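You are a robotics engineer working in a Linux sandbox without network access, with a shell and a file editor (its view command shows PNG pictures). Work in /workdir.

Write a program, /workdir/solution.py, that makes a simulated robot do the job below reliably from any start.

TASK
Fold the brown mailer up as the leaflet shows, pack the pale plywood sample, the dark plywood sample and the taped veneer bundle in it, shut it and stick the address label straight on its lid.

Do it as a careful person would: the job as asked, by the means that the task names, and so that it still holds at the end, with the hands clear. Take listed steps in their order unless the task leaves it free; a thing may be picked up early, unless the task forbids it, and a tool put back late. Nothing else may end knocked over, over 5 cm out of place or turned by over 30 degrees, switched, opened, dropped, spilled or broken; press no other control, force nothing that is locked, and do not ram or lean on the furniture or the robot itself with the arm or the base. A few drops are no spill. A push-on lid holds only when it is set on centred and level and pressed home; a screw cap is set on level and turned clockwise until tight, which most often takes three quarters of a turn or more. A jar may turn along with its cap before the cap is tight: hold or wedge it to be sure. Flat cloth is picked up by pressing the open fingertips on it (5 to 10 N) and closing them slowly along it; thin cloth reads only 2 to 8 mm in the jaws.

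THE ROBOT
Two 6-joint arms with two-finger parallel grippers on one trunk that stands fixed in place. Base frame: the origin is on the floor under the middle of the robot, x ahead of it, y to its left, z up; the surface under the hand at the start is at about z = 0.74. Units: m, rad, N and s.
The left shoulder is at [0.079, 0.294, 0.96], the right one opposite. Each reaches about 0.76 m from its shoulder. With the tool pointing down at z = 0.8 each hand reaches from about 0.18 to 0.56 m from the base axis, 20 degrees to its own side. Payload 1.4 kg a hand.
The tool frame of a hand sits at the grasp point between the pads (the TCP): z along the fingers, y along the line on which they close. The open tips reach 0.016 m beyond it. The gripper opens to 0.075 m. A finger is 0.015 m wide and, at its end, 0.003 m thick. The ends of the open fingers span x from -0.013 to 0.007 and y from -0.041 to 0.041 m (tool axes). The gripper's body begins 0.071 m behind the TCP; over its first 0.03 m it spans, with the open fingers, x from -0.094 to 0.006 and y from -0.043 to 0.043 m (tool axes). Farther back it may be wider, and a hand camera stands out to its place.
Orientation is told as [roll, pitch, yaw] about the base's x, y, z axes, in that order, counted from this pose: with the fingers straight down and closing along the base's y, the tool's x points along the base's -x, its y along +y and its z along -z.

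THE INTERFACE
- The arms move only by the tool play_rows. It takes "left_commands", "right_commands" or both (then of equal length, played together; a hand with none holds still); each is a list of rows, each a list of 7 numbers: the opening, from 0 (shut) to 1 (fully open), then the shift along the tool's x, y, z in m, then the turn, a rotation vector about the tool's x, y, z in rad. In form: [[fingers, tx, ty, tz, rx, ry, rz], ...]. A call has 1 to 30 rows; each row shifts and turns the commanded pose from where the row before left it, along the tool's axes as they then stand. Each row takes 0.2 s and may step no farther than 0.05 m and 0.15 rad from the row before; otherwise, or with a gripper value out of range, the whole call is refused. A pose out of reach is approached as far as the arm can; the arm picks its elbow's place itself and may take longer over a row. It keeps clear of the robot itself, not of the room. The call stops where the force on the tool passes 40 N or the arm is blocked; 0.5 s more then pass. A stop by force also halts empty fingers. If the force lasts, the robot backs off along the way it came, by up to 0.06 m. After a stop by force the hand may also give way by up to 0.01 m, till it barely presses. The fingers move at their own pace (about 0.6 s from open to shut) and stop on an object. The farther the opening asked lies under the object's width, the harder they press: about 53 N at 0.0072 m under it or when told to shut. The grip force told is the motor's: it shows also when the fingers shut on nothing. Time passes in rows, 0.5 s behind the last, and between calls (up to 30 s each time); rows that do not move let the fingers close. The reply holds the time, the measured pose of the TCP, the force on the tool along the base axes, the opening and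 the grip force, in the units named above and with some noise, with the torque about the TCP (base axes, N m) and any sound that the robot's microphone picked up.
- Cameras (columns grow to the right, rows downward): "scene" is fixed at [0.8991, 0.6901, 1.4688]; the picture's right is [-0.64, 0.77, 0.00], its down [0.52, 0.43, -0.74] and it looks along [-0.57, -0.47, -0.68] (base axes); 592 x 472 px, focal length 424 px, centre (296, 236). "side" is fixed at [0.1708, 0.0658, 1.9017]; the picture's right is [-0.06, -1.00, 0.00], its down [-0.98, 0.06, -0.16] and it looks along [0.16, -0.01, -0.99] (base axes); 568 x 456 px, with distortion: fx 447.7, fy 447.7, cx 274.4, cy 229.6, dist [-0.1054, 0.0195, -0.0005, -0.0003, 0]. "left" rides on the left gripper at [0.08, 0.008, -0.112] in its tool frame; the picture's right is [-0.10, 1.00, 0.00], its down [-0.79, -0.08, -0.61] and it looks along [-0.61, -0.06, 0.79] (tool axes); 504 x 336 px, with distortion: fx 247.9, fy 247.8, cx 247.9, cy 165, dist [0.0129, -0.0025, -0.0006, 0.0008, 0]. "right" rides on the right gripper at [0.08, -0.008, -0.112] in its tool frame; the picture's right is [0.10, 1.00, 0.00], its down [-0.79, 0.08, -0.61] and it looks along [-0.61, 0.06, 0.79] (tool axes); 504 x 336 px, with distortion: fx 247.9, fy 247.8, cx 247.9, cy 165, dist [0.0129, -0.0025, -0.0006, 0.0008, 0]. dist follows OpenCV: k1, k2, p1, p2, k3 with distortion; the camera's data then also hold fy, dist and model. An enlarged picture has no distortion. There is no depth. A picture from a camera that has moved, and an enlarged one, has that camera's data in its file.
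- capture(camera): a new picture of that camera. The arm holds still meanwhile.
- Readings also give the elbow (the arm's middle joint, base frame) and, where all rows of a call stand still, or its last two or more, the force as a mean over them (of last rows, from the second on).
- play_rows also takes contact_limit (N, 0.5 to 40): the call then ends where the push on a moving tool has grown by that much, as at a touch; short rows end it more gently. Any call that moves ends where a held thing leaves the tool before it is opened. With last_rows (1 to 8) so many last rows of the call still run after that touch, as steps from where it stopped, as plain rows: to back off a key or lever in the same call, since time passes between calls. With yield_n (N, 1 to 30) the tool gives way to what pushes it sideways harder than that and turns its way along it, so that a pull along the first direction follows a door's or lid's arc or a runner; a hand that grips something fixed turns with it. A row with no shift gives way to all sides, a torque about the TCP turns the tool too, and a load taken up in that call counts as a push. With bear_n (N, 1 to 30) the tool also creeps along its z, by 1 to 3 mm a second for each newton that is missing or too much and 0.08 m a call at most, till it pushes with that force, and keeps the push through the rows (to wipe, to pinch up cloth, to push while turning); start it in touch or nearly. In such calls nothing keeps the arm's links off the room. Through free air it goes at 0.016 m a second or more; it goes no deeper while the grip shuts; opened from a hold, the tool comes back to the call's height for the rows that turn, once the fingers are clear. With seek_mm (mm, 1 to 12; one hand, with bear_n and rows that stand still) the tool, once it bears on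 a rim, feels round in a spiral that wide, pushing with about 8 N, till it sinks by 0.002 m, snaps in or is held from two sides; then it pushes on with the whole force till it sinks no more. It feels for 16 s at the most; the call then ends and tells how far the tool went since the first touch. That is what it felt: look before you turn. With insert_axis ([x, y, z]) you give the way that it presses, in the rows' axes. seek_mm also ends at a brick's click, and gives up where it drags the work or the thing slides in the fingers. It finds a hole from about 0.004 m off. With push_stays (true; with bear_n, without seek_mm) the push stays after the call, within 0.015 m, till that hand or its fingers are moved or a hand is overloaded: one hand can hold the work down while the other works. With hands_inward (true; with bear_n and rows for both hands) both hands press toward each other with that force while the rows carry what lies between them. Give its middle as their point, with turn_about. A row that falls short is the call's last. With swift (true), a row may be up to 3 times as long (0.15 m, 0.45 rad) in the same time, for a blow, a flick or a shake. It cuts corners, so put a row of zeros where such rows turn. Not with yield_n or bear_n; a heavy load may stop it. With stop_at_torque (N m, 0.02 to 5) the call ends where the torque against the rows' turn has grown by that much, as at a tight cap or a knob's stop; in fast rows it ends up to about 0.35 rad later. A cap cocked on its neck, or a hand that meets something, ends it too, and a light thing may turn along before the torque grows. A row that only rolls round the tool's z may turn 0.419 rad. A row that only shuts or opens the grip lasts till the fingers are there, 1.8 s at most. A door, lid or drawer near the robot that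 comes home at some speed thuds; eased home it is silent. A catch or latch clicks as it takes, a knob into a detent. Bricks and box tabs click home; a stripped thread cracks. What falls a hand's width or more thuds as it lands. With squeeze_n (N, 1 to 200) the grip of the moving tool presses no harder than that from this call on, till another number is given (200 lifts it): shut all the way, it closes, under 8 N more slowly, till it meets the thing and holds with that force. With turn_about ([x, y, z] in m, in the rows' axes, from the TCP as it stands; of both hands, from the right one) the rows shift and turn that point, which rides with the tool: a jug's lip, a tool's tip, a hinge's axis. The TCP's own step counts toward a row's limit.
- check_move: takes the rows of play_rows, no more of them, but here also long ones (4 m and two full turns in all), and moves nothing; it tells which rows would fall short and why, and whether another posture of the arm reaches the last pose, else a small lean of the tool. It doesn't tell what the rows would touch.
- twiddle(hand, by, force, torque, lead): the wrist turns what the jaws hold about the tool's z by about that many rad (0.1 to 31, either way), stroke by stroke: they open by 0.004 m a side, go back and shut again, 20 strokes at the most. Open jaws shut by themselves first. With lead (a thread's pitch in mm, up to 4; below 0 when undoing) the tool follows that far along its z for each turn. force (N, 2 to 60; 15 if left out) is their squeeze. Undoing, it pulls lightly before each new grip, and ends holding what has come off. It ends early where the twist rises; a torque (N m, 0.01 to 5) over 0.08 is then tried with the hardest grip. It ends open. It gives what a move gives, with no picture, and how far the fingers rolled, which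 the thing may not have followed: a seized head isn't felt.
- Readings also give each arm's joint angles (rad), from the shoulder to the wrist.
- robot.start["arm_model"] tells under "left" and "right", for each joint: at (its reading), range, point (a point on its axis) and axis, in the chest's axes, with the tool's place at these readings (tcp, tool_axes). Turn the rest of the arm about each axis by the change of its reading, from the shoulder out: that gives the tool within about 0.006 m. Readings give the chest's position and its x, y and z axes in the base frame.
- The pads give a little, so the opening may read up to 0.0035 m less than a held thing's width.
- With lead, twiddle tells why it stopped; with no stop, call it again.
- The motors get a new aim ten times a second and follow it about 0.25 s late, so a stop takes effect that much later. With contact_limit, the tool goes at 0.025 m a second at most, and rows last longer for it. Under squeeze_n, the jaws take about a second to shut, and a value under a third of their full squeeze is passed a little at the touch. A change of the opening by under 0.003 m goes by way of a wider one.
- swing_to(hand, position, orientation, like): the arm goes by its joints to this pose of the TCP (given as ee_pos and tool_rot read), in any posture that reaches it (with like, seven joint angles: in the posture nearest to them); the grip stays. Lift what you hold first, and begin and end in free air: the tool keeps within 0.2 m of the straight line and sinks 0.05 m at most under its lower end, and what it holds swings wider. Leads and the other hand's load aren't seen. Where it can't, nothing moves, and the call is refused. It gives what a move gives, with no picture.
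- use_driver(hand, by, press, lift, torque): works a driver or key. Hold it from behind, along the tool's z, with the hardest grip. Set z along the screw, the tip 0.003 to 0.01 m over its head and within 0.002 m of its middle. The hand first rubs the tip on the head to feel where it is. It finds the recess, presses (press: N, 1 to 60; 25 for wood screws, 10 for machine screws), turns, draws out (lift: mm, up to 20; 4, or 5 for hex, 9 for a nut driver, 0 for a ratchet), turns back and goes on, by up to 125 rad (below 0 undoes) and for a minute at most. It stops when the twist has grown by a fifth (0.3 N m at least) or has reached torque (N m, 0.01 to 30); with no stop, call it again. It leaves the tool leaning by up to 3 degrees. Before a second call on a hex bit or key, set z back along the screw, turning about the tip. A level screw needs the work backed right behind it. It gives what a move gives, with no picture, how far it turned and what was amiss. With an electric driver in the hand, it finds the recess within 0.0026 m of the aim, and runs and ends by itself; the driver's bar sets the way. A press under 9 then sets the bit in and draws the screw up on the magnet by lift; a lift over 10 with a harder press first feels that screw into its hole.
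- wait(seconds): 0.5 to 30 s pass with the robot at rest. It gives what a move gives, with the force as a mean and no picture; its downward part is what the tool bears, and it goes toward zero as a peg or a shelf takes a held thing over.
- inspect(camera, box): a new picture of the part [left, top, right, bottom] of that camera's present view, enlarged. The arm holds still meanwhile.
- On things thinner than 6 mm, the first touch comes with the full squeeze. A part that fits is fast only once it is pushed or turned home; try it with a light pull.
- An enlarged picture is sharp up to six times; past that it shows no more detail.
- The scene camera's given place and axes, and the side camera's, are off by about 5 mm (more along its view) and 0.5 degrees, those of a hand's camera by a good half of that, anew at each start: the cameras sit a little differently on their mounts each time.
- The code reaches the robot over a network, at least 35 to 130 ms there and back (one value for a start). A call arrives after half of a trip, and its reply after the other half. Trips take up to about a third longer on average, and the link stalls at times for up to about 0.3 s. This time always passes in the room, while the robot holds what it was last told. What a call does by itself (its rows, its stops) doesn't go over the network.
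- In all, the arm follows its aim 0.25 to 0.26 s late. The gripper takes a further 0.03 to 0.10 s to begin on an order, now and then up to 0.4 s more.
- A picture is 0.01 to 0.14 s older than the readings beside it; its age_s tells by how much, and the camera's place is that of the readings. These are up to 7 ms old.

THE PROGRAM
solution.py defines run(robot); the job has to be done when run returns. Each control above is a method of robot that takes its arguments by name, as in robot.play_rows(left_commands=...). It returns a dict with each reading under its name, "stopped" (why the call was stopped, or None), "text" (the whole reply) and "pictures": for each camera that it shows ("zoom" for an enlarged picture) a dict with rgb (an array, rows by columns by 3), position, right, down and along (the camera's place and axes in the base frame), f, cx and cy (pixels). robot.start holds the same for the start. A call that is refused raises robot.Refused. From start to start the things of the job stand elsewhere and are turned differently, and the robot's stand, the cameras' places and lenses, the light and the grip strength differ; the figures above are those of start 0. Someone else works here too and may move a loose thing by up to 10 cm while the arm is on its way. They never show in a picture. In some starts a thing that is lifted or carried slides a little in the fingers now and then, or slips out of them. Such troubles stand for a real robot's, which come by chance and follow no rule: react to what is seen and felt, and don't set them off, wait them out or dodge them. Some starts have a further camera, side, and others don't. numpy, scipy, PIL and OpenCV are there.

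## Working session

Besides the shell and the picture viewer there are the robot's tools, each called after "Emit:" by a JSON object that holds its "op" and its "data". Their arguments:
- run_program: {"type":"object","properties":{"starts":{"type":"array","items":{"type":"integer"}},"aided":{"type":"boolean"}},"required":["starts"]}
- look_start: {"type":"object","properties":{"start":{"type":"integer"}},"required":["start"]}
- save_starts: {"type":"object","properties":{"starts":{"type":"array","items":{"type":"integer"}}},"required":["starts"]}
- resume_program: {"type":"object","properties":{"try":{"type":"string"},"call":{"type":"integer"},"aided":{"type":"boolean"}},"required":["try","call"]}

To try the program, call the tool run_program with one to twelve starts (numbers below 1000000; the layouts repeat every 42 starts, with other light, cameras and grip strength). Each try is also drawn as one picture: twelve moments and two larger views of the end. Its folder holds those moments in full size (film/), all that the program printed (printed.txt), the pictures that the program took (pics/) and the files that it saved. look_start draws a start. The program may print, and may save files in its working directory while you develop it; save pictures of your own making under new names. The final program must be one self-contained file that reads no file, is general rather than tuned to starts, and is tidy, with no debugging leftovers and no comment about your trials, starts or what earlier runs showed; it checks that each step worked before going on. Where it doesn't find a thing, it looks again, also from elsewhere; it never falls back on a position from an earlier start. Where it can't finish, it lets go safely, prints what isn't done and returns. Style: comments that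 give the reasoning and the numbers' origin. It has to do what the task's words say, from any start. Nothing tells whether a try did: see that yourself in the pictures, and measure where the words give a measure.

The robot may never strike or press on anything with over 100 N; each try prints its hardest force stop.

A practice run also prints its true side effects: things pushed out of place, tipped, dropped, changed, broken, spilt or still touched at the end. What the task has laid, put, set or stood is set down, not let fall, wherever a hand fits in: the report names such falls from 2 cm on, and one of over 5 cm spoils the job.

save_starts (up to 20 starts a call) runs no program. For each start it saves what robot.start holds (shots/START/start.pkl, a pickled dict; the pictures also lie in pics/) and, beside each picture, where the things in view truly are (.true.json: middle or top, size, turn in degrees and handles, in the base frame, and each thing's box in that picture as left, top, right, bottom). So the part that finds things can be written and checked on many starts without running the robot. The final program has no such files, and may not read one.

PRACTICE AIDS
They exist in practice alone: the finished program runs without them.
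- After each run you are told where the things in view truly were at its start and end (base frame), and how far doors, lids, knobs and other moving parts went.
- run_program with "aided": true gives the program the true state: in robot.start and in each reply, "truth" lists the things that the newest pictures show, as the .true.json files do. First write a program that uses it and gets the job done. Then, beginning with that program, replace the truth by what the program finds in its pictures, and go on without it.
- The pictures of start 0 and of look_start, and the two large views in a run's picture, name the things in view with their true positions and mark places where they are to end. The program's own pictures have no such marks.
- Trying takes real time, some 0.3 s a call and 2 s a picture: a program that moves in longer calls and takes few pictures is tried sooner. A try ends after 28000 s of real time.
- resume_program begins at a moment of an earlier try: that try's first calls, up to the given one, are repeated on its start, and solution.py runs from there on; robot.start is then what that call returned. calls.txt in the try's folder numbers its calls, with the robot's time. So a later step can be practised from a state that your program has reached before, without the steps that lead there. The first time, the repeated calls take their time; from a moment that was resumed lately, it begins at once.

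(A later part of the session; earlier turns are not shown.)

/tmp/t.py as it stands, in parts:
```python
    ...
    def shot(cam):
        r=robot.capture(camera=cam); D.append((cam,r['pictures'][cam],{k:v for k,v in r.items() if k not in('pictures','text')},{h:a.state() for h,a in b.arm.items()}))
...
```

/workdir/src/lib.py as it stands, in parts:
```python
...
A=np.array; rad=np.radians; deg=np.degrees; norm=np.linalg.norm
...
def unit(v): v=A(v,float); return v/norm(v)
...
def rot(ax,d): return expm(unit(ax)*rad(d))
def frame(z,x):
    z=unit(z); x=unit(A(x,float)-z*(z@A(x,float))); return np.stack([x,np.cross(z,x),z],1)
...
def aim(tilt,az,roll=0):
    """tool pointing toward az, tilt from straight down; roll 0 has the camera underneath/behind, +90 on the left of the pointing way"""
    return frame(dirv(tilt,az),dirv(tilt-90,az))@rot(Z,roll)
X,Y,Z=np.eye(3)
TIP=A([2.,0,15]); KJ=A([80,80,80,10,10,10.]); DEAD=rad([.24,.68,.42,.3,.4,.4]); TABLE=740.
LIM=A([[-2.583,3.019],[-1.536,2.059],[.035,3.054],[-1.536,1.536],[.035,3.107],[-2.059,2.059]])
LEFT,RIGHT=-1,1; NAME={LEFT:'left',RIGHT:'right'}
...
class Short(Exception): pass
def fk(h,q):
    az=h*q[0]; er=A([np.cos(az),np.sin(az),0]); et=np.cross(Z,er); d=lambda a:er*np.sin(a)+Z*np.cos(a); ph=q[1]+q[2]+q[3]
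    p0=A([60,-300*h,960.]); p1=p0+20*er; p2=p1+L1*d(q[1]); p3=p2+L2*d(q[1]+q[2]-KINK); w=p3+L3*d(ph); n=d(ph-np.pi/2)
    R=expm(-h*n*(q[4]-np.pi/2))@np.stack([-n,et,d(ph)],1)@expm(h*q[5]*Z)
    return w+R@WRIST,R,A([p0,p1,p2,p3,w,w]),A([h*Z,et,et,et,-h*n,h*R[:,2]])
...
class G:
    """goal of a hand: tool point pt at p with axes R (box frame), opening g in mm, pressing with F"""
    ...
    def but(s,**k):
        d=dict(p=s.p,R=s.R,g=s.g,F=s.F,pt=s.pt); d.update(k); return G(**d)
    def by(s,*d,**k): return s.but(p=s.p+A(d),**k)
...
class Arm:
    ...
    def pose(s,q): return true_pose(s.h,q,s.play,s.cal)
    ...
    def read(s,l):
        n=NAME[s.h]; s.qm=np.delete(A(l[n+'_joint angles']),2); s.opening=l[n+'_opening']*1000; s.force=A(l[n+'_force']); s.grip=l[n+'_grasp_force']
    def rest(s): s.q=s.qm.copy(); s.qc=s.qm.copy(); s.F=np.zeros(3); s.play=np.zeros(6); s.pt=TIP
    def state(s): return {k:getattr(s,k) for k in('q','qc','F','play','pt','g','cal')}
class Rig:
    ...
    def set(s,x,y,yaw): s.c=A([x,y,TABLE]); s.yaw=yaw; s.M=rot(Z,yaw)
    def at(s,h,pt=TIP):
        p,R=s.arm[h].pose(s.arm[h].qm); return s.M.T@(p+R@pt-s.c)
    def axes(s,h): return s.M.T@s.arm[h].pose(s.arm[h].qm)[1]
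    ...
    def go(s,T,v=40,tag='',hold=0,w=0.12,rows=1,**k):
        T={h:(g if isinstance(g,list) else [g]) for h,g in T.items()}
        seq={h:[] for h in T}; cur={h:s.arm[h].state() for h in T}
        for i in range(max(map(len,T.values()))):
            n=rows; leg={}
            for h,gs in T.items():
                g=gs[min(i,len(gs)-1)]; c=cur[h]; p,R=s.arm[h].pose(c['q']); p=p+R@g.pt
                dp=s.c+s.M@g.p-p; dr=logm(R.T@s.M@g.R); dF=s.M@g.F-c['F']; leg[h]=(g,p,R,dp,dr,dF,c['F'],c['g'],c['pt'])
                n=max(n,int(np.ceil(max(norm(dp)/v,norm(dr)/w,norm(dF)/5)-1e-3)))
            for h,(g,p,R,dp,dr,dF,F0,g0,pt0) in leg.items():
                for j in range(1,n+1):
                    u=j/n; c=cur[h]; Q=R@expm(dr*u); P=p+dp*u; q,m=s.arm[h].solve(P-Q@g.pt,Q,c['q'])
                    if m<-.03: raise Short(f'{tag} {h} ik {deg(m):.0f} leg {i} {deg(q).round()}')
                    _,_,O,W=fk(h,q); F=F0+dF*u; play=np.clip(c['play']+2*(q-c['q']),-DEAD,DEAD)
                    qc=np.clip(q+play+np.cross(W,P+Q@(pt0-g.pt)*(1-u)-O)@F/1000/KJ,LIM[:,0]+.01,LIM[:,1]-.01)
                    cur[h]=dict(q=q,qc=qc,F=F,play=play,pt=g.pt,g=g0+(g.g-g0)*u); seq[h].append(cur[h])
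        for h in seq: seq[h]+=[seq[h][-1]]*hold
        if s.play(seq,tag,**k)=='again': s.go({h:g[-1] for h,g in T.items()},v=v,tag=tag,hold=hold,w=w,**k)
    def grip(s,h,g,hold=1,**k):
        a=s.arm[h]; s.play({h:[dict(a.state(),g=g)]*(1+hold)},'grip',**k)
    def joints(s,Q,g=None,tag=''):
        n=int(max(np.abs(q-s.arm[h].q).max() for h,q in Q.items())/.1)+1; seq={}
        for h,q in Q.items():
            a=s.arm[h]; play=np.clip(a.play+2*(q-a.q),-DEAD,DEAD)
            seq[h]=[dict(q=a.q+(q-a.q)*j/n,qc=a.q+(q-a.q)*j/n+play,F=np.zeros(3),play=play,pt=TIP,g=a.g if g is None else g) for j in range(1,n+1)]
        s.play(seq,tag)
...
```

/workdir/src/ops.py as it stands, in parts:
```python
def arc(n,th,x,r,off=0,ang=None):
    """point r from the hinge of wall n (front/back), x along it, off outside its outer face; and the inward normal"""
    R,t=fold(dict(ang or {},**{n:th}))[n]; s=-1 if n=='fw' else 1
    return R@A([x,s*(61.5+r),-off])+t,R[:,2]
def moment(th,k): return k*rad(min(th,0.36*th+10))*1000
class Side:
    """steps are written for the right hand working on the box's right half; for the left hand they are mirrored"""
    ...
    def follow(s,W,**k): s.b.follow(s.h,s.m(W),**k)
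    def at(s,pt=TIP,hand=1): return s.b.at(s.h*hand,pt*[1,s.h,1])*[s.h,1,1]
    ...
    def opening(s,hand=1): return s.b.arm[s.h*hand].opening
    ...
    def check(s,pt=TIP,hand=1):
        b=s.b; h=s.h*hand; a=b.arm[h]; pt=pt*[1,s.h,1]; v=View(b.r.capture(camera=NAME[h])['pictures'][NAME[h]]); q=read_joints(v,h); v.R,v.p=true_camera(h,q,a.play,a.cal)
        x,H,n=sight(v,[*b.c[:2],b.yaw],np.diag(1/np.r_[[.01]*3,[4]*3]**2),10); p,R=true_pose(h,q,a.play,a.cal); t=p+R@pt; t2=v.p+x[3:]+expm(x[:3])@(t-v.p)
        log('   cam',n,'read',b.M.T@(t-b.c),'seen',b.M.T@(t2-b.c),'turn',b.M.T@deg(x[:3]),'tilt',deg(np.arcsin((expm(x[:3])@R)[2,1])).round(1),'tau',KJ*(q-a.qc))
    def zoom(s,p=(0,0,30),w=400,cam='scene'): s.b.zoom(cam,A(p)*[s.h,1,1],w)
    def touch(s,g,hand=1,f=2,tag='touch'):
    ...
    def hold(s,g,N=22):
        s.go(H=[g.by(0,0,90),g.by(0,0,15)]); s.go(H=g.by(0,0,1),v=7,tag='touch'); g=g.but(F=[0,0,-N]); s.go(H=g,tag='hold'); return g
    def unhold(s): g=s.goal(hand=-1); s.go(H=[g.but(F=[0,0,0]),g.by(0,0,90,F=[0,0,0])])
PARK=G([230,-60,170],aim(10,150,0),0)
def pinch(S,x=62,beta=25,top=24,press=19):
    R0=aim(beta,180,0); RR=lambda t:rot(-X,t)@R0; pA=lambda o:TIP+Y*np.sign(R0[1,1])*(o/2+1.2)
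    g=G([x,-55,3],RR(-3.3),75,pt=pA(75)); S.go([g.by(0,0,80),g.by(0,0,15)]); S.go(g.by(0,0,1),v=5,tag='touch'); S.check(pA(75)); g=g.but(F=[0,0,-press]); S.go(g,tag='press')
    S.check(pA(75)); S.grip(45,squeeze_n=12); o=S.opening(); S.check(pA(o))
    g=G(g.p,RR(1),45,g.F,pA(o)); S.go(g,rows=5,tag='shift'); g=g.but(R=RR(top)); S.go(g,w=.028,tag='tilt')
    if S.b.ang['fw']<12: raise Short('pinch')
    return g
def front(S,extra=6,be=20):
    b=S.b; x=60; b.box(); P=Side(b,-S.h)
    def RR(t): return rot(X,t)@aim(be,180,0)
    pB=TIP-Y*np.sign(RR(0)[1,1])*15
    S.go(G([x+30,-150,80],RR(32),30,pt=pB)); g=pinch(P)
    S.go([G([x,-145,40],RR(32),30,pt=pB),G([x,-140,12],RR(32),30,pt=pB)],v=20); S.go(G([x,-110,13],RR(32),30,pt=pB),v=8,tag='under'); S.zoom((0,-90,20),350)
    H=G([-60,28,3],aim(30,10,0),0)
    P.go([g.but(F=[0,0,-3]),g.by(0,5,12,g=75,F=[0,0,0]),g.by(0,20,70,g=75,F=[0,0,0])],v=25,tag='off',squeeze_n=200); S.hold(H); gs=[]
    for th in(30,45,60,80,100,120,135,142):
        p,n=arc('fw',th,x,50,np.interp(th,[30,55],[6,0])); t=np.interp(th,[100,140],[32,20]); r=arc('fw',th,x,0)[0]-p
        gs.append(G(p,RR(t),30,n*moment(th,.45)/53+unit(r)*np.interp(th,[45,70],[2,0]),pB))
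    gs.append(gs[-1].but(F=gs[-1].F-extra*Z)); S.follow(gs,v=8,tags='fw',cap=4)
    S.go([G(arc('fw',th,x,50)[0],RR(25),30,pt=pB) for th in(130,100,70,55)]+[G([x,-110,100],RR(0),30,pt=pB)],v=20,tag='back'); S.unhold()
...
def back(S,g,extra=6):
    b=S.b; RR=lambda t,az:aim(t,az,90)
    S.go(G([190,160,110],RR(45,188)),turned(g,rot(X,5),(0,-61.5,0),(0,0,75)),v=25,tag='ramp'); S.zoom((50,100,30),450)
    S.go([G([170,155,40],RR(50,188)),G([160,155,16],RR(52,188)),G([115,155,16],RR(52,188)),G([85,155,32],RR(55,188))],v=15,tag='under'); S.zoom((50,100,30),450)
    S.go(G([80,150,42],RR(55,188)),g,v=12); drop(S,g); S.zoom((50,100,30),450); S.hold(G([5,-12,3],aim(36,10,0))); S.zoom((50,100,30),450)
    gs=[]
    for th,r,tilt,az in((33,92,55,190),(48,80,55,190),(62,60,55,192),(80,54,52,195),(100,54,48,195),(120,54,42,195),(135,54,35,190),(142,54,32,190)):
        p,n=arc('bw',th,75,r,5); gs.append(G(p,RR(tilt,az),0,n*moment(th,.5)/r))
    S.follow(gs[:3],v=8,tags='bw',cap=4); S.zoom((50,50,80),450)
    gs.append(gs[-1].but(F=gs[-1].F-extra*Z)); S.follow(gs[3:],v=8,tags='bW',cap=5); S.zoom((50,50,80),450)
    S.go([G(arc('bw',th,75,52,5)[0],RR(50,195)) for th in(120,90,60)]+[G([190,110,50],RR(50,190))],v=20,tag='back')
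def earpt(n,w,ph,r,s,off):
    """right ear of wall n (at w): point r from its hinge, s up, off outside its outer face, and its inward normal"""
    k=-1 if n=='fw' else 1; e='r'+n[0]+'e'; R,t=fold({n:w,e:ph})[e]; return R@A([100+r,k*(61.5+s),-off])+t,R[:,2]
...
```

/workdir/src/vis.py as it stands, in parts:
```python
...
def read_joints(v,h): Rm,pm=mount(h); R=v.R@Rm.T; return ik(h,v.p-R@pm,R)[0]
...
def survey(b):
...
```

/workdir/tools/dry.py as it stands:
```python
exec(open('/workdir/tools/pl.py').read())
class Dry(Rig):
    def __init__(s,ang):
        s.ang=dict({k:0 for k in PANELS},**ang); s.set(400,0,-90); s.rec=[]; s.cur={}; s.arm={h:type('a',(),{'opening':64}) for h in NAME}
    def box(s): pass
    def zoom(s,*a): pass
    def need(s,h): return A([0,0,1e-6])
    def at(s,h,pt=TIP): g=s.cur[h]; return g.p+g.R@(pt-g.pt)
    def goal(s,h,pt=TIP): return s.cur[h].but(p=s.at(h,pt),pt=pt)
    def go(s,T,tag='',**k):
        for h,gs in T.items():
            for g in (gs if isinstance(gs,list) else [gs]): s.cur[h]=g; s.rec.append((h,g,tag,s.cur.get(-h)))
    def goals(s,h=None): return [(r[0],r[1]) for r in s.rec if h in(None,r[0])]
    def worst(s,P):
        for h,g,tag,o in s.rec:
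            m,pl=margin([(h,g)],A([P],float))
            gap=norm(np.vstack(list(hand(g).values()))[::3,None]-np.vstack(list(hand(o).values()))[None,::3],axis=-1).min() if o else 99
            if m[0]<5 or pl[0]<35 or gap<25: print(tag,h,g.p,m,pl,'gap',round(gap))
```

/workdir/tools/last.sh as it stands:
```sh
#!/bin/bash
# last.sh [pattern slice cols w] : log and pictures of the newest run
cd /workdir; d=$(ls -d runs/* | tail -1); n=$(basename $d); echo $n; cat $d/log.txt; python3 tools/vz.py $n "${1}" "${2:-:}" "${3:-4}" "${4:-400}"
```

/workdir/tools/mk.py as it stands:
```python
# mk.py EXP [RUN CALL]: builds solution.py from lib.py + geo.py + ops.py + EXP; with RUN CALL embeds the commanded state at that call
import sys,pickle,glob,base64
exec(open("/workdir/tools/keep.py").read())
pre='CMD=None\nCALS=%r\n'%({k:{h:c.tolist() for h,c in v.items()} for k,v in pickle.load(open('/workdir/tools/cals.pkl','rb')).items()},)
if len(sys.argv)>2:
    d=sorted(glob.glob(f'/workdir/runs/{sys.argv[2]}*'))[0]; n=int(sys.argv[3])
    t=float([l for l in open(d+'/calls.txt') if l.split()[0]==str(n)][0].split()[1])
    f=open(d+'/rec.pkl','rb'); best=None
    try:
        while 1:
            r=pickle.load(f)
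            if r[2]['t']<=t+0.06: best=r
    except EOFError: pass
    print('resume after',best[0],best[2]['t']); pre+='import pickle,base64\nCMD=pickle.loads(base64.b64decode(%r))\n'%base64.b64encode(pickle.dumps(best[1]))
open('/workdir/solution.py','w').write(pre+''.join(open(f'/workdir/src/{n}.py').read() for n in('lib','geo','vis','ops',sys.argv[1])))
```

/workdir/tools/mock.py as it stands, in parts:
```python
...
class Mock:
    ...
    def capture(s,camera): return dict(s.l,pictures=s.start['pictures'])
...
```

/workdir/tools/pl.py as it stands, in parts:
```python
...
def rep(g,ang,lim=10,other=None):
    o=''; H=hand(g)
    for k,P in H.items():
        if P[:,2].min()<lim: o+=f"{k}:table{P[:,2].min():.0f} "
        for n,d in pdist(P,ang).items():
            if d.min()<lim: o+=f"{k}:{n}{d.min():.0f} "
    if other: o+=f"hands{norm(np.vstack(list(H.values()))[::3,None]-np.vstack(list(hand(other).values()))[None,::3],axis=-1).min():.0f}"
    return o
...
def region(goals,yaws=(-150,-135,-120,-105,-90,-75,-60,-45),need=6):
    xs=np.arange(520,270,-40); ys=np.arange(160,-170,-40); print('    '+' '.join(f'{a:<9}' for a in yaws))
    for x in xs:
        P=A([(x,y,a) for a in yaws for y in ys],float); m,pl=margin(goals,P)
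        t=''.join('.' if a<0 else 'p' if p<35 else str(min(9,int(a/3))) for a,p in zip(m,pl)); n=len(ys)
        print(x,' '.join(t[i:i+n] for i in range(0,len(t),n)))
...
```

Emit:
{"op": "run_program", "data": {"starts": [33], "aided": true}}

```text
start 33: the program ran to its end; ended at 20 s after 11 calls; force stops 1, the hardest at 40 N; side effects: sample box is still touched; picture: runs/039_start33/film.png
truly, at the start (base frame, m): brown mailer middle [0.448, -0.004, 0.741], turned -111.0 degrees; pale plywood sample middle [0.435, 0.232, 0.749], turned 64.0 degrees; brown mailer inside top [0.452, -0.005, 0.743], turned -111.0 degrees; dark plywood sample middle [0.637, 0.325, 0.749], turned -10.0 degrees; taped veneer bundle middle [0.499, -0.497, 0.749], turned 51.0 degrees; address label middle [0.698, -0.405, 0.815], turned -107.0 degrees; brown mailer front wall middle [0.361, 0.029, 0.741], turned to 0.0 degrees (shut 90.0, open 0.0); brown mailer left front ear middle [0.407, 0.148, 0.741], turned to -0.0 degrees (shut 90.0, open 0.0); brown mailer left outer wall middle [0.495, 0.123, 0.741], turned to 0.0 degrees (shut 90.0, open 0.0); brown mailer right front ear middle [0.317, -0.09, 0.741], turned to -0.0 degrees (shut 90.0, open 0.0); brown mailer left wall top middle [0.508, 0.155, 0.741], turned to 0.0 degrees (shut 90.0, open 0.0); brown mailer left inner wall middle [0.52, 0.188, 0.741], turned to 0.0 degrees (shut 90.0, open 0.0); brown mailer right outer wall middle [0.4, -0.13, 0.741], turned to 0.0 degrees (shut 90.0, open 0.0); brown mailer back wall middle [0.535, -0.036, 0.741], turned to -0.0 degrees (shut 90.0, open 0.0); brown mailer left back ear middle [0.578, 0.083, 0.741], turned to 0.0 degrees (shut 90.0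, open 0.0); brown mailer right wall top middle [0.388, -0.163, 0.741], turned to 0.0 degrees (shut 90.0, open 0.0)
truly, at the end (base frame, m): brown mailer middle [0.445, -0.002, 0.742], turned -111.0 degrees; pale plywood sample middle [0.435, 0.232, 0.749], turned 64.0 degrees; brown mailer inside top [0.449, -0.004, 0.743], turned -111.0 degrees; dark plywood sample middle [0.637, 0.325, 0.749], turned -10.0 degrees; taped veneer bundle middle [0.499, -0.497, 0.749], turned 51.0 degrees; address label middle [0.698, -0.405, 0.815], turned -107.0 degrees; brown mailer right front ear middle [0.314, -0.089, 0.742], turned to 0.0 degrees (shut 90.0, open 0.0); brown mailer front wall middle [0.359, 0.031, 0.742], turned to 0.4 degrees (shut 90.0, open 0.0); brown mailer left front ear middle [0.405, 0.149, 0.742], turned to -0.0 degrees (shut 90.0, open 0.0); brown mailer right outer wall middle [0.397, -0.129, 0.742], turned to 0.4 degrees (shut 90.0, open 0.0); brown mailer right wall top middle [0.385, -0.161, 0.742], turned to -0.0 degrees (shut 90.0, open 0.0); brown mailer right inner wall middle [0.373, -0.193, 0.742], turned to -0.0 degrees (shut 90.0, open 0.0); brown mailer left outer wall middle [0.494, 0.124, 0.742], turned to 0.1 degrees (shut 90.0, open 0.0); brown mailer left wall top middle [0.506, 0.156, 0.742], turned to -0.0 degrees (shut 90.0, open 0.0); brown mailer right back ear middle [0.486, -0.154, 0.742], turned to -0.0 degrees (shut 90.0, open 0.0); brown mailer back wall middle [0.532, -0.036, 0.742], turned to -0.0 degrees (shut 90.0, open 0.0)
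truly, parts that move: brown mailer front wall turns from 90 (shut) to 0 (open) degrees: 0 at the start, 0 to 0.4 on the way, 0.4 at the end; brown mailer left front ear turns from 90 (shut) to 0 (open) degrees: -0 at the start, -0 to -0 on the way, -0 at the end; brown mailer left outer wall turns from 90 (shut) to 0 (open) degrees: 0 at the start, 0 to 0.1 on the way, 0.1 at the end; brown mailer right front ear turns from 90 (shut) to 0 (open) degrees: -0 at the start, -0 to -0 on the way, 0 at the end; brown mailer left wall top turns from 90 (shut) to 0 (open) degrees: 0 at the start, 0 to 0 on the way, -0 at the end; brown mailer left inner wall turns from 90 (shut) to 0 (open) degrees: 0 at the start, 0 to 0 on the way, 0 at the end; brown mailer right outer wall turns from 90 (shut) to 0 (open) degrees: 0 at the start, 0 to 0.5 on the way, 0.4 at the end; brown mailer back wall turns from 90 (shut) to 0 (open) degrees: -0 at the start, -0.1 to -0 on the way, -0 at the end
```

```bash
cd /workdir; tools/last.sh zoom
```

```text
039_start33
touch 11.7 R[62 -57 6] d[0 -2 2] F[2 -1 4] o75 box[0 0 1]0/0 
   cam 151 read [ 62.2 -57.5   6.1] seen [ 62.3 -59.1   5.3] turn [ 0.2 -0.   0. ] tilt -3.4 tau [ 0.1 -1.7 -0.3  0.1  0.1  0. ]
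press 13.2 R[66 -61 3] d[4 -6 0] F[3 -1 24] o75 
   cam 144 read [ 67.1 -61.1   2.7] seen [ 62.8 -58.4   5.9] turn [0.5 0.7 0.1] tilt -3.1 tau [ 0.2 -8.9 -4.9 -1.1  0.4 -0.3]
grip 19.1 R[66 -61 3] d[4 -6 0] F[3 -2 25] o74 box[-1 -1 2]0/0 
   cam 146 read [ 66.5 -62.1   3. ] seen [ 64.5 -58.6   5.5] turn [0.5 0.8 0.3] tilt -3.0 tau [ 0.3 -8.9 -5.1 -1.   0.4 -0.2]
   !! stopped in row 3 (right hand): the force on the tool passed its limit at 40 N (the readings are from after the stop); the commanded pose is now the measured one
shift 20.2 R[62 -98 3] d[0 0 0] F[0 0 2] o70 box[-1 -4 2]0/0 
FAIL stopped
1
```

```bash
cd /workdir
python3 - <<'EOF'
s=open('src/lib.py').read()
s=s.replace("TABLE=740.\n","TABLE=740.; GIVE=A([.001,.001,.0008,.006,.006,.006])\n")
s=s.replace("s.play=np.zeros(6); s.pt=TIP","s.play=np.zeros(6); s.bend=np.zeros(6); s.pt=TIP")
s=s.replace("for k in('q','qc','F','play','pt','g','cal')}","for k in('q','qc','F','play','bend','pt','g','cal')}")
s=s.replace("s.arm[h].pose(s.arm[h].qm)","s.arm[h].pose(s.arm[h].qm-s.arm[h].bend)")
s=s.replace("""                    qc=np.clip(q+play+np.cross(W,P+Q@(pt0-g.pt)*(1-u)-O)@F/1000/KJ,LIM[:,0]+.01,LIM[:,1]-.01)
                    cur[h]=dict(q=q,""","""                    tau=np.cross(W,pn+Rn@(pt0+(g.pt-pt0)*u)-O)@F/1000; qc=np.clip(q+play+tau*(1/KJ+GIVE),LIM[:,0]+.01,LIM[:,1]-.01)
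                    cur[h]=dict(q=q,bend=tau*GIVE,""").replace("_,_,O,W=fk(h,q); F=F0","pn,Rn,O,W=fk(h,q); F=F0")
s=s.replace("F=np.zeros(3),play=play,pt=TIP","F=np.zeros(3),play=play,bend=np.zeros(6),pt=TIP")
open('src/lib.py','w').write(s)
s=open('src/ops.py').read()
s=s.replace("q=read_joints(v,h); v.R","q=read_joints(v,h)-a.bend; v.R")
a=s.index('def pinch'); b=s.index('def front(')
s=s[:a]+'''def pinch(S,x=62,beta=25,top=24,press=18):
    R0=aim(beta,180,0); RR=lambda t:rot(-X,t)@R0; pA=lambda o:TIP+Y*np.sign(R0[1,1])*(o/2+1.2)
    g=G([x,-91,3.5],RR(-2.4),75); S.go([g.by(0,0,80),g.by(0,0,15)]); S.go(g.by(0,0,2),v=5,tag='touch'); g=g.but(F=[0,0,-8]); S.go(g,tag='light'); S.check(pA(75))
    S.grip(66); S.check(pA(S.opening()))
    g=G([x,-57,5],RR(-2.4),66,[0,0,-press],pA(66)); S.go(g,rows=3,tag='press'); S.grip(45,squeeze_n=12); o=S.opening(); S.check(pA(o))
    g=G(g.p,RR(top),45,g.F,pA(o)); S.go(g,w=.028,tag='tilt')
    if S.b.ang['fw']<12: raise Short('pinch')
    return g
'''+s[b:]
s=s.replace("H=G([-60,28,3],aim(30,10,0),0)","H=G([-60,28,5],aim(30,10,0),0)").replace("G([5,-12,3]","G([5,-12,5]")
open('src/ops.py','w').write(s)
EOF
python3 tools/mk.py x4; python3 tools/mock.py 33 fw=80 bw=80
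```

```text
time 107.39999999999998 []
```

Emit:
{"op": "run_program", "data": {"starts": [33], "aided": true}}

```text
start 33: the program ran to its end; ended at 98 s after 66 calls; force stops 1, the hardest at 40 N; side effects: sample box is still touched; picture: runs/040_start33/film.png
truly, at the start (base frame, m): brown mailer middle [0.448, -0.004, 0.741], turned -111.0 degrees; pale plywood sample middle [0.435, 0.232, 0.749], turned 64.0 degrees; brown mailer inside top [0.452, -0.005, 0.743], turned -111.0 degrees; dark plywood sample middle [0.637, 0.325, 0.749], turned -10.0 degrees; taped veneer bundle middle [0.499, -0.497, 0.749], turned 51.0 degrees; address label middle [0.698, -0.405, 0.815], turned -107.0 degrees; brown mailer front wall middle [0.361, 0.029, 0.741], turned to 0.0 degrees (shut 90.0, open 0.0); brown mailer left front ear middle [0.407, 0.148, 0.741], turned to -0.0 degrees (shut 90.0, open 0.0); brown mailer left outer wall middle [0.495, 0.123, 0.741], turned to 0.0 degrees (shut 90.0, open 0.0); brown mailer right front ear middle [0.317, -0.09, 0.741], turned to -0.0 degrees (shut 90.0, open 0.0); brown mailer left wall top middle [0.508, 0.155, 0.741], turned to 0.0 degrees (shut 90.0, open 0.0); brown mailer left inner wall middle [0.52, 0.188, 0.741], turned to 0.0 degrees (shut 90.0, open 0.0); brown mailer right outer wall middle [0.4, -0.13, 0.741], turned to 0.0 degrees (shut 90.0, open 0.0); brown mailer back wall middle [0.535, -0.036, 0.741], turned to -0.0 degrees (shut 90.0, open 0.0); brown mailer left back ear middle [0.578, 0.083, 0.741], turned to 0.0 degrees (shut 90.0, open 0.0); brown mailer right wall top middle [0.388, -0.163, 0.741], turned to 0.0 degrees (shut 90.0, open 0.0)
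truly, at the end (base frame, m): brown mailer middle [0.44, 0.007, 0.741], turned -114.0 degrees; pale plywood sample middle [0.436, 0.233, 0.749], turned 65.0 degrees; brown mailer inside top [0.443, 0.005, 0.743], turned -114.0 degrees; dark plywood sample middle [0.637, 0.325, 0.749], turned -10.0 degrees; taped veneer bundle middle [0.499, -0.497, 0.749], turned 51.0 degrees; address label middle [0.698, -0.405, 0.815], turned -107.0 degrees; brown mailer right back ear middle [0.472, -0.146, 0.742], turned to 0.0 degrees (shut 90.0, open 0.0); brown mailer left outer wall middle [0.494, 0.131, 0.742], turned to 0.0 degrees (shut 90.0, open 0.0); brown mailer right inner wall middle [0.358, -0.18, 0.742], turned to -0.0 degrees (shut 90.0, open 0.0); brown mailer right wall top middle [0.371, -0.148, 0.742], turned to -0.0 degrees (shut 90.0, open 0.0); brown mailer left front ear middle [0.425, 0.153, 0.77], turned to 1.3 degrees (shut 90.0, open 0.0); brown mailer front wall middle [0.373, 0.036, 0.771], turned to 68.5 degrees (shut 90.0, open 0.0); brown mailer left wall top middle [0.508, 0.163, 0.742], turned to -0.0 degrees (shut 90.0, open 0.0); brown mailer right outer wall middle [0.385, -0.116, 0.742], turned to 0.0 degrees (shut 90.0, open 0.0); brown mailer left back ear middle [0.575, 0.087, 0.742], turned to 0.0 degrees (shut 90.0, open 0.0); brown mailer back wall middle [0.525, -0.03, 0.742], turned to 0.0 degrees (shut 90.0, open 0.0)
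truly, parts that move: brown mailer front wall turns from 90 (shut) to 0 (open) degrees: 0 at the start, 0 to 130.5 on the way, 68.5 at the end; brown mailer left front ear turns from 90 (shut) to 0 (open) degrees: -0 at the start, -0 to 1.4 on the way, 1.3 at the end; brown mailer left outer wall turns from 90 (shut) to 0 (open) degrees: 0 at the start, 0 to 0.1 on the way, 0 at the end; brown mailer right front ear turns from 90 (shut) to 0 (open) degrees: -0 at the start, -0 to -0 on the way, 0 at the end; brown mailer left wall top turns from 90 (shut) to 0 (open) degrees: 0 at the start, 0 to 0 on the way, -0 at the end; brown mailer left inner wall turns from 90 (shut) to 0 (open) degrees: 0 at the start, 0 to 0 on the way, -0 at the end; brown mailer right outer wall turns from 90 (shut) to 0 (open) degrees: 0 at the start, 0 to 1.5 on the way, 0 at the end; brown mailer back wall turns from 90 (shut) to 0 (open) degrees: -0 at the start, -0.2 to 0.3 on the way, 0 at the end
```

```bash
cd /workdir; tools/last.sh zoom
```

```text
040_start33
touch 11.7 R[60 -94 5] d[-2 -3 -1] F[0 0 1] o75 box[0 0 1]0/0 
light 12.7 R[60 -93 5] d[-2 -2 2] F[2 -1 11] o75 
   cam 144 read [ 60.7 -54.6   7.1] seen [ 61.9 -56.5   4.9] turn [ 0. -0. -0.] tilt -2.2 tau [ 0.  -4.6 -2.7 -0.3 -0.   0. ]
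grip 13.9 R[59 -94 5] d[-3 -3 2] F[2 0 12] o66 box[0 -2 2]0/0 
   cam 147 read [ 59.9 -59.5   6.8] seen [ 60.9 -58.3   5.1] turn [ 0.  -0.2  0. ] tilt -2.3 tau [ 0.3 -4.5 -2.8 -0.3 -0.   0. ]
press 15.2 R[61 -60 7] d[-1 -3 2] F[2 2 24] o66 
grip 21.0 R[62 -60 7] d[0 -3 2] F[1 -1 23] o66 
   cam 148 read [ 62.4 -60.6   6.5] seen [ 61.1 -58.6   4.8] turn [ 0.1  0.2 -0. ] tilt -2.1 tau [-0.  -9.  -5.1 -1.2  0.4 -0.3]
tilt 25.3 R[60 -58 7] d[-2 1 2] F[1 -1 21] o63 box[0 -2 1]0/0 fw=27
under 28.3 L[-61 -123 5] d[-1 -13 -8] F[0 -4 1] o30 box[0 -2 2]0/0 fw=6
off 30.4 R[60 -42 75] d[-2 -5 1] F[1 -1 0] o75 box[0 0 2]0/0 
touch 33.5 R[61 28 6] d[1 -1 0] F[0 1 2] box[0 1 1]0/0 
hold 35.1 R[64 27 5] d[4 -1 0] F[3 -2 26] 
fw0 36.1 L[-63 -115 16] d[-3 -6 -3] F[0 -3 -4] o30 box[-1 2 1]-1/0 fw=18
fw1 37.3 L[-68 -105 28] d[-8 -5 -6] F[-1 -5 -5] o30 box[-3 7 2]-3/0 fw=29
fw2 38.3 L[-66 -82 47] d[-6 6 3] F[-1 -4 -3] o30 box[-4 11 1]-5/0 fw=54
fw3 39.5 L[-63 -58 58] d[-3 13 7] F[-1 -4 -1] o30 fw=80
fw4 40.7 L[-55 -41 60] d[5 14 9] F[-1 -4 0] o30 fw=99
fw5 41.9 L[-53 -21 54] d[7 16 9] F[0 -5 3] o30 fw=118
fw6 43.0 L[-54 -19 42] d[6 9 4] F[1 -2 3] o30 fw=128
fw7 43.9 L[-57 -25 30] d[3 -2 -4] F[1 -4 7] o29 fw=130
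fw8 44.9 L[-57 -27 29] d[3 -4 -4] F[1 -2 9] o30 
back 47.9 L[-61 -111 97] d[-1 -1 -3] F[1 -3 0] o29 fw=65
take 56.8 L[-45 -72 27] d[0 1 0] F[0 -1 1] o2 box[0 0 2]0/0 
move 58.0 L[-31 -105 27] d[-2 -1 -2] F[0 2 -2] o2 box[18 -36 2]-3/0 
ramp 61.5 R[190 159 110] d[0 -1 0] F[-1 1 1] L[-46 -82 95] d[-1 -6 -5] F[0 0 -1] o2 box[-2 -9 58]0/11 fw=50
under 64.8 R[95 159 23] d[9 3 -9] F[3 0 0] box[-27 -7 58]5/9 
drop 70.3 L[-64 -103 89] d[-2 0 2] F[1 2 -1] o40 box[-26 8 1]6/0 fw=68
touch 73.6 L[5 -14 7] d[1 -2 1] F[-1 -3 3] box[-26 8 2]6/0 
hold 75.2 L[4 -16 6] d[0 -4 1] F[0 -1 25] box[-26 8 1]6/0 
bw0 76.3 R[70 136 54] d[-5 -7 8] F[-1 1 -1] 
bw1 77.7 R[73 108 60] d[-2 -12 4] F[-1 2 -1] 
bw2 79.1 R[75 78 53] d[0 -17 2] F[-1 2 -1] 
bW0 80.4 R[78 39 55] d[3 -39 1] F[0 2 -2] 
bW1 81.6 R[83 30 47] d[8 -28 -8] F[-1 2 -1] 
bW2 82.8 R[87 21 34] d[12 -20 -17] F[-1 1 -1] 
bW3 83.8 R[91 10 25] d[16 -18 -19] F[-1 1 0] 
bW4 84.7 R[89 7 24] d[14 -16 -16] F[1 -1 0] 
bW5 85.7 R[100 5 12] d[25 -17 -27] F[1 0 0] 
back 89.6 R[190 107 49] d[1 -2 -1] F[-2 1 -1] 
touch 94.6 L[-60 -1 7] d[0 -1 3] F[0 1 2] box[0 0 1]0/0 
hold 96.0 L[-60 -1 7] d[0 -1 4] F[0 -1 23] 
   !! stopped in row 5 (right hand): the force on the tool passed its limit at 40 N (the readings are from after the stop); the commanded pose is now the measured one
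ear 97.5 R[185 88 6] d[0 0 0] F[0 -2 1] box[1 0 1]0/0 
FAIL stopped
8
```

View /workdir/view/s.png

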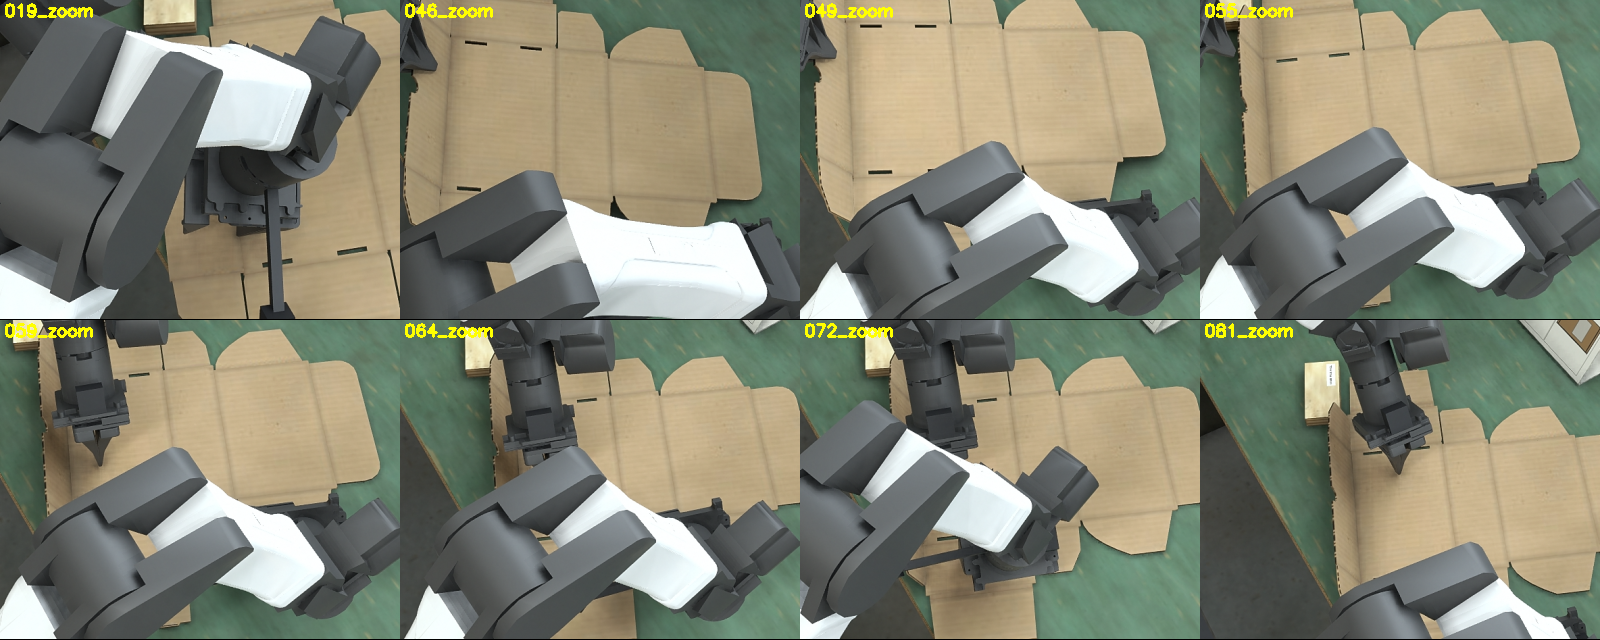

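```bash
cd /workdir; python3 - <<'EOF'
s=open('src/ops.py').read()
a=s.index('def pinch'); b=s.index('def earpt(')
s=s[:a]+'''def pinch(S,x=85,beta=25,top=24,press=18):
    R0=aim(beta,180,0); RR=lambda t:rot(-X,t)@R0; pA=lambda o:TIP+Y*np.sign(R0[1,1])*(o/2+1.2)
    g=G([x,-90,3.5],RR(-2.4),75); S.go([g.by(0,0,80),g.by(0,0,15)]); S.go(g.by(0,0,2),v=5,tag='touch'); g=g.but(F=[0,0,-8]); S.go(g,tag='light')
    S.grip(66)
    g=G([x,-57,5],RR(-2.4),66,[0,0,-press],pA(66)); S.go(g,rows=3,tag='press'); S.grip(45,hold=0,squeeze_n=12); o=S.opening()
    g=G(g.p,RR(top),45,g.F,pA(o)); S.go(g,w=.028,tag='tilt')
    if S.b.ang['fw']<12: raise Short('pinch')
    return g
def push(n,th,x,r,k,off=0,down=0):
    """point on a wall's outer face and the force that holds the wall there, leaned toward its hinge by down degrees"""
    p,nn=arc(n,th,x,r,off); u=unit(arc(n,th,x,0)[0]-arc(n,th,x,r)[0]); return p,(nn+u*np.tan(rad(down)))*moment(th,k)/r
def front(S,extra=5,be=24,x=35):
    b=S.b; b.box(); P=Side(b,-S.h)
    def RR(t): return rot(X,t)@aim(be,180,0)
    pB=TIP-Y*np.sign(RR(0)[1,1])*16; u=G([x,-115,13],RR(30),30,pt=pB)
    S.go(u.by(30,-35,70)); g=pinch(P)
    S.go(u.by(0,-22,32),v=20); S.go([u,u.by(0,4,1)],v=8,tag='under')
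    P.go([g.but(F=[0,0,-3]),g.by(0,5,12,g=75,F=[0,0,0]),g.by(0,20,70,g=75,F=[0,0,0])],v=25,tag='off',squeeze_n=200); S.hold(G([-25,36,6],aim(40,0,0),70)); gs=[]
    for th in(30,45,60,80,100,120,135,142):
        p,F=push('fw',th,x,53,.45,np.interp(th,[30,55],[6,0]),np.interp(th,[45,80],[20,30])); gs.append(G(p,RR(np.interp(th,[100,140],[30,20])),30,F,pB))
    gs.append(gs[-1].but(F=gs[-1].F-extra*Z)); S.follow(gs,v=8,tags='fw',cap=4)
    S.go([G(arc('fw',th,x,53)[0],RR(25),30,pt=pB) for th in(130,100,70,55)]+[G([x,-110,100],RR(0),30,pt=pB)],v=20,tag='back'); S.unhold()
def take(S,x=-45):
    """the holding hand takes the front wall"""
    b=S.b; b.box(); p,n=arc('fw',b.ang['fw'],x,28,-1.5); u=np.cross(n,X)*-1; u*=np.sign(u[2])
    g=G(p,frame(-u+.25*X,-X),40); S.go(H=[g.but(p=p+80*u),g.but(p=p+40*u)]); S.go(H=g,v=15); g=g.but(g=0); S.go(H=g,rows=3,hold=3,tag='take'); return g
def turned(g,R,c,d=(0,0,0)): return g.but(p=A(c)+R@(g.p-A(c))+A(d),R=R@g.R)
def drop(S,g):
    S.go(H=g,v=12); S.go(H=g.but(g=40),rows=2,hold=1); S.go(H=g.but(g=40,p=g.p-70*g.R[:,2]),tag='drop')
def move(S,x,y,yaw):
    b=S.b; g=take(S); d=b.M.T@(A([x,y,TABLE])-b.c); m=[S.h,1,1]
    S.go(H=turned(g,rot(Z,(yaw-b.yaw)*S.h),(0,0,0),d*m).by(0,0,3),v=15,w=.06,tag='move'); b.set(x,y,yaw); return g
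BACK=((25,116,108,50,186),(40,116,108,50,186),(55,114,106,50,188),(70,108,98,50,190),(85,96,80,48,192),(100,82,62,46,192),(115,78,57,42,192),(130,78,57,36,188),(142,78,57,32,186))
def back(S,g,extra=5):
    b=S.b; RR=lambda t,az:aim(t,az,90)
    S.go(G([200,160,110],RR(45,186)),turned(g,rot(-X,12),(0,-61.5,0),(0,0,135)),v=25,tag='ramp')
    S.go([G([180,158,40],RR(50,186)),G([165,158,10],RR(50,186)),G([116,158,10],RR(50,186))],v=15,tag='under'); S.zoom((50,100,30),450); S.shot()
    S.go(G([116,160,36],RR(50,186)),g.by(0,0,4),v=12); drop(S,g); S.hold(G([10,-15,6],aim(36,0,0),40)); S.zoom((50,100,30),450); S.shot()
    gs=[]
    for th,x,r,tilt,az in BACK:
        p,F=push('bw',th,x,r,.5,np.interp(th,[25,85],[6,2]),np.interp(th,[55,85],[0,35])); gs.append(G(p,RR(tilt,az),0,F))
    S.follow(gs[:4],v=8,tags='bw',cap=4); S.zoom((50,50,80),450); S.shot()
    gs.append(gs[-1].but(F=gs[-1].F-extra*Z)); S.follow(gs[4:],v=8,tags='bW',cap=5); S.zoom((50,50,80),450); S.shot()
    S.go([G(arc('bw',th,78,55,5)[0],RR(t,190)) for th,t in((120,40),(90,48),(65,50))]+[G([190,110,50],RR(50,190))],v=20,tag='back')
'''+s[b:]
s=s.replace("    def zoom(s,","    def shot(s,hand=1): s.b.r.capture(camera=NAME[s.h*hand])\n    def zoom(s,")
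open('src/ops.py','w').write(s)
s=open('tools/dry.py').read()
s=s.replace("    def zoom(s,*a): pass","    def zoom(s,*a): pass\n    def grip(s,*a,**k): pass\n    r=type('r',(),{'capture':lambda *a,**k:0})()")
open('tools/dry.py','w').write(s)
EOF
python3 - <<'EOF'
exec(open('/workdir/tools/dry.py').read())
b=Dry({'fw':80}); front(Side(b,LEFT)); b.worst((448,-4,-111)); region(b.goals())
b=Dry({'fw':80}); R=Side(b,RIGHT); back(R,take(R)); b.worst((420,-10,-120)); region(b.goals())
for th,x,r,tilt,az in BACK: print(th,rep(G(arc('bw',th,x,r,3)[0],aim(tilt,az,90)),{'fw':80,'bw':th},8),'|',rep(G([10,-15,6],aim(36,0,0),40),{'fw':80,'bw':th},8))
EOF
```

```text
fw5 -1 [-35.  -36.3  48.1] [39.3] [99.] gap 19
fw6 -1 [-35.  -25.1  40. ] [39.] [99.] gap 3
fw7 -1 [-35.  -20.7  35.3] [38.9] [99.] gap 4
fw8 -1 [-35.  -20.7  35.3] [38.9] [99.] gap 4
back -1 [-35.  -28.6  43.1] [39.1] [99.] gap 10
    -150      -135      -120      -105      -90       -75       -60       -45      
520 ......... ......... ..02564.. ..467665. ......... ......... ......... .........
480 ......... .....021. ..0368871 268999876 ..2333321 ......... ......... .........
440 ......... .....0353 ..0479998 255789998 145666554 ...001100 ......... .........
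400 ........p .....pppp ..1578976 223468987 ppppppppp .pppppppp ......... .........
360 ........p ....ppppp ..ppppppp ..ppppppp .pppppppp ppppppppp ..pppppp. .........
320 .......pp ....ppppp ..ppppppp ...pppppp ..ppppppp .pppppppp pppppppp. ....pp...
280 ......ppp ....ppppp ....pppp. ...ppppp. ..ppppppp .pppppppp pppppppp. ..pppp...
    -150      -135      -120      -105      -90       -75       -60       -45      
520 ......... ......... .0....... ......... ......... ......... ......... .........
480 ......... ......... 02321.... ......... ......... ......... ......... .........
440 ......... ...110... 0344431.. 355530... ......... ......... ......... .........
400 ......... ...2331.. 14665542. 7788763.. ......... ......... ......... .........
360 ......p.. ..pppppp. 147776642 78899863. .00...... ......... ......... .........
320 ......pp. ..ppppppp 257888764 679999852 578642... ......... ......... .........
280 ......... ....ppppp ppppppppp ppppppppp pppppppp. ......... ......... .........
25 tip:rlw-1 fin:rlw-1  | tip:table3 tip:base0 
40 tip:rlw-1 fin:rlw0  | tip:table3 tip:base0 
55 tip:rlw-1 fin:rlw2  | tip:table3 tip:base0 
70 tip:rlw-1 fin:rlw-1  | tip:table3 tip:base0 
85 tip:l1 tip:rlw-1 fin:rlw-1 body:rlw-1  | tip:table3 tip:base0 
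100 tip:bw-1 tip:l-1 tip:rbe7 tip:rlw1 fin:l7 fin:rlw6  | tip:table3 tip:base0 body:l4 body:tf7 
115 tip:bw-1 tip:l1 tip:rlw5  | tip:table3 tip:base0 fin:bw6 fin:l-1 body:l-1 body:tf-1 body:llw5 
130 tip:bw-1 tip:l0 tip:rlw6  | tip:table3 tip:base0 fin:bw0 fin:l-1 body:l-1 body:tf-1 cam:l3 cam:llw-1 
142 tip:bw-1 tip:l1 tip:rlw8  | tip:table3 tip:base0 tip:bw2 tip:l2 fin:bw-1 fin:l-1 body:l-1 cam:llw-1 
```

```bash
cd /workdir; python3 - <<'EOF'
s=open('src/ops.py').read()
a=s.index('def pinch'); b=s.index('def take(')
s=s[:a]+'''def pinch(S,M,c,reach,beta,top=33,press=18):
    """lifts a flat panel whose hinge passes c and whose edge lies reach away along -y of the axes M"""
    R0=aim(beta,180,0); RR=lambda t:M@rot(-X,t)@R0; pA=lambda o:TIP+Y*np.sign(R0[1,1])*(o/2+1.2); at=lambda y,z:c+M@A([0,y,z]); low=2.7+5*np.sin(rad(abs(beta)))
    g=G(at(35.5-reach,low-1.5),RR(-2.4),75); S.go([g.by(0,0,70),g.by(0,0,15)]); S.go(g.by(0,0,2),v=5,tag='touch'); g=g.but(F=[0,0,-8]); S.go(g,tag='light')
    S.grip(reach+2)
    g=G(at(4.5,low),RR(-2.4),reach+2,[0,0,-press],pA(reach+2)); S.go(g,rows=3,tag='press'); S.grip(reach-14,hold=0,squeeze_n=12); o=S.opening()
    g=G(g.p,RR(top),reach-14,g.F,pA(o)); S.go(g,w=.032,tag='tilt')
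    S.go([g.but(F=[0,0,-4],g=72),g.but(p=at(0,30),g=72,F=[0,0,0])],v=25,tag='off',squeeze_n=200)
def push(n,th,x,r,k,off=0,down=0):
    """point on a wall's outer face and the force that holds the wall there, leaned toward its hinge by down degrees"""
    p,nn=arc(n,th,x,r,off); u=unit(arc(n,th,x,0)[0]-arc(n,th,x,r)[0]); return p,(nn+u*np.tan(rad(down)))*moment(th,k)/r
def front(S,extra=5,be=20,x=40):
    b=S.b; b.box(); pinch(S,np.eye(3),A([x,-61.5,0]),64,be)
    if b.ang['fw']<4: raise Short('pinch')
    def RR(t): return rot(X,t)@aim(be,180,0)
    pB=TIP-Y*np.sign(RR(0)[1,1])*16; u=G([x,-125,4],RR(30),30,pt=pB)
    S.go(u.by(0,-8,35)); S.hold(G([x-15,48,6],aim(35,0,-90))); S.go(u.by(0,-6,4),v=10); S.go([u,u.by(0,6,.5,F=[0,2,0])],v=4,tag='under'); gs=[]
    for th in(18,30,45,60,80,100,120,135,142):
        p,F=push('fw',th,x,np.interp(th,[18,45],[56,53]),.45,np.interp(th,[18,55],[7,0]),np.interp(th,[18,45,80],[50,25,30])); gs.append(G(p,RR(np.interp(th,[100,140],[30,20])),30,F,pB))
    gs.append(gs[-1].but(F=gs[-1].F-extra*Z)); S.follow(gs,v=8,tags='fw',cap=4)
    S.go([G(arc('fw',th,x,53)[0],RR(25),30,pt=pB) for th in(130,100,70,55)]+[G([x,-110,100],RR(0),30,pt=pB)],v=20,tag='back'); S.unhold()
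'''+s[b:]
open('src/ops.py','w').write(s)
EOF
python3 - <<'EOF'
exec(open('/workdir/tools/dry.py').read())
b=Dry({'fw':80}); front(Side(b,LEFT)); b.worst((448,-4,-111)); region(b.goals(),(-180,-165,-150,-135,-120,-105,-90,-75,-60))
EOF
python3 tools/mk.py x4; python3 tools/mock.py 33 fw=80 bw=80
```

```text
tilt -1 [-40.  -57.    4.4] [-12.8] [99.] gap 99
off -1 [-40.  -57.    4.4] [-12.8] [99.] gap 99
off -1 [-40.  -61.5  30. ] [-13.6] [99.] gap 99
fw6 -1 [-40.  -36.3  48.1] [40.1] [99.] gap 22
fw7 -1 [-40.  -25.1  40. ] [39.8] [99.] gap 21
fw8 -1 [-40.  -20.7  35.3] [39.7] [99.] gap 21
fw9 -1 [-40.  -20.7  35.3] [39.7] [99.] gap 21
back -1 [-40.  -28.6  43.1] [39.9] [99.] gap 22
 1 [-25.  48.  96.] [57.3] [99.] gap 24
    -180      -165      -150      -135      -120      -105      -90       -75       -60      
520 ......... ......... ......... ......... ......... ......... ......... ......... .........
480 ......... ......... ......... ......... ......... ......... ......... ......... .........
440 ......... ......... ......... ......... ......... .110..... ...1431.. ......22. .........
400 ......... ......... ......... ......... .110..... 113321... .ppppppp. ...pppppp .....pppp
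360 ......... ......... ......... ...0..... .ppppp... ..pppppp. .pppppppp ..ppppppp ...pppppp
320 ......... ......... ......... ...ppp... ...pppp.. ...pppppp ..ppppppp .pppppppp ..ppppppp
280 ......... ......... .....p... ...pppp.. ....ppppp ...pppppp ..ppppppp ppppppppp .pppppppp
time 11.5 ['FAIL tilt -1 ik -6 leg 0 [ 32.  76.  36.  94.  64. -80.]\n']
```

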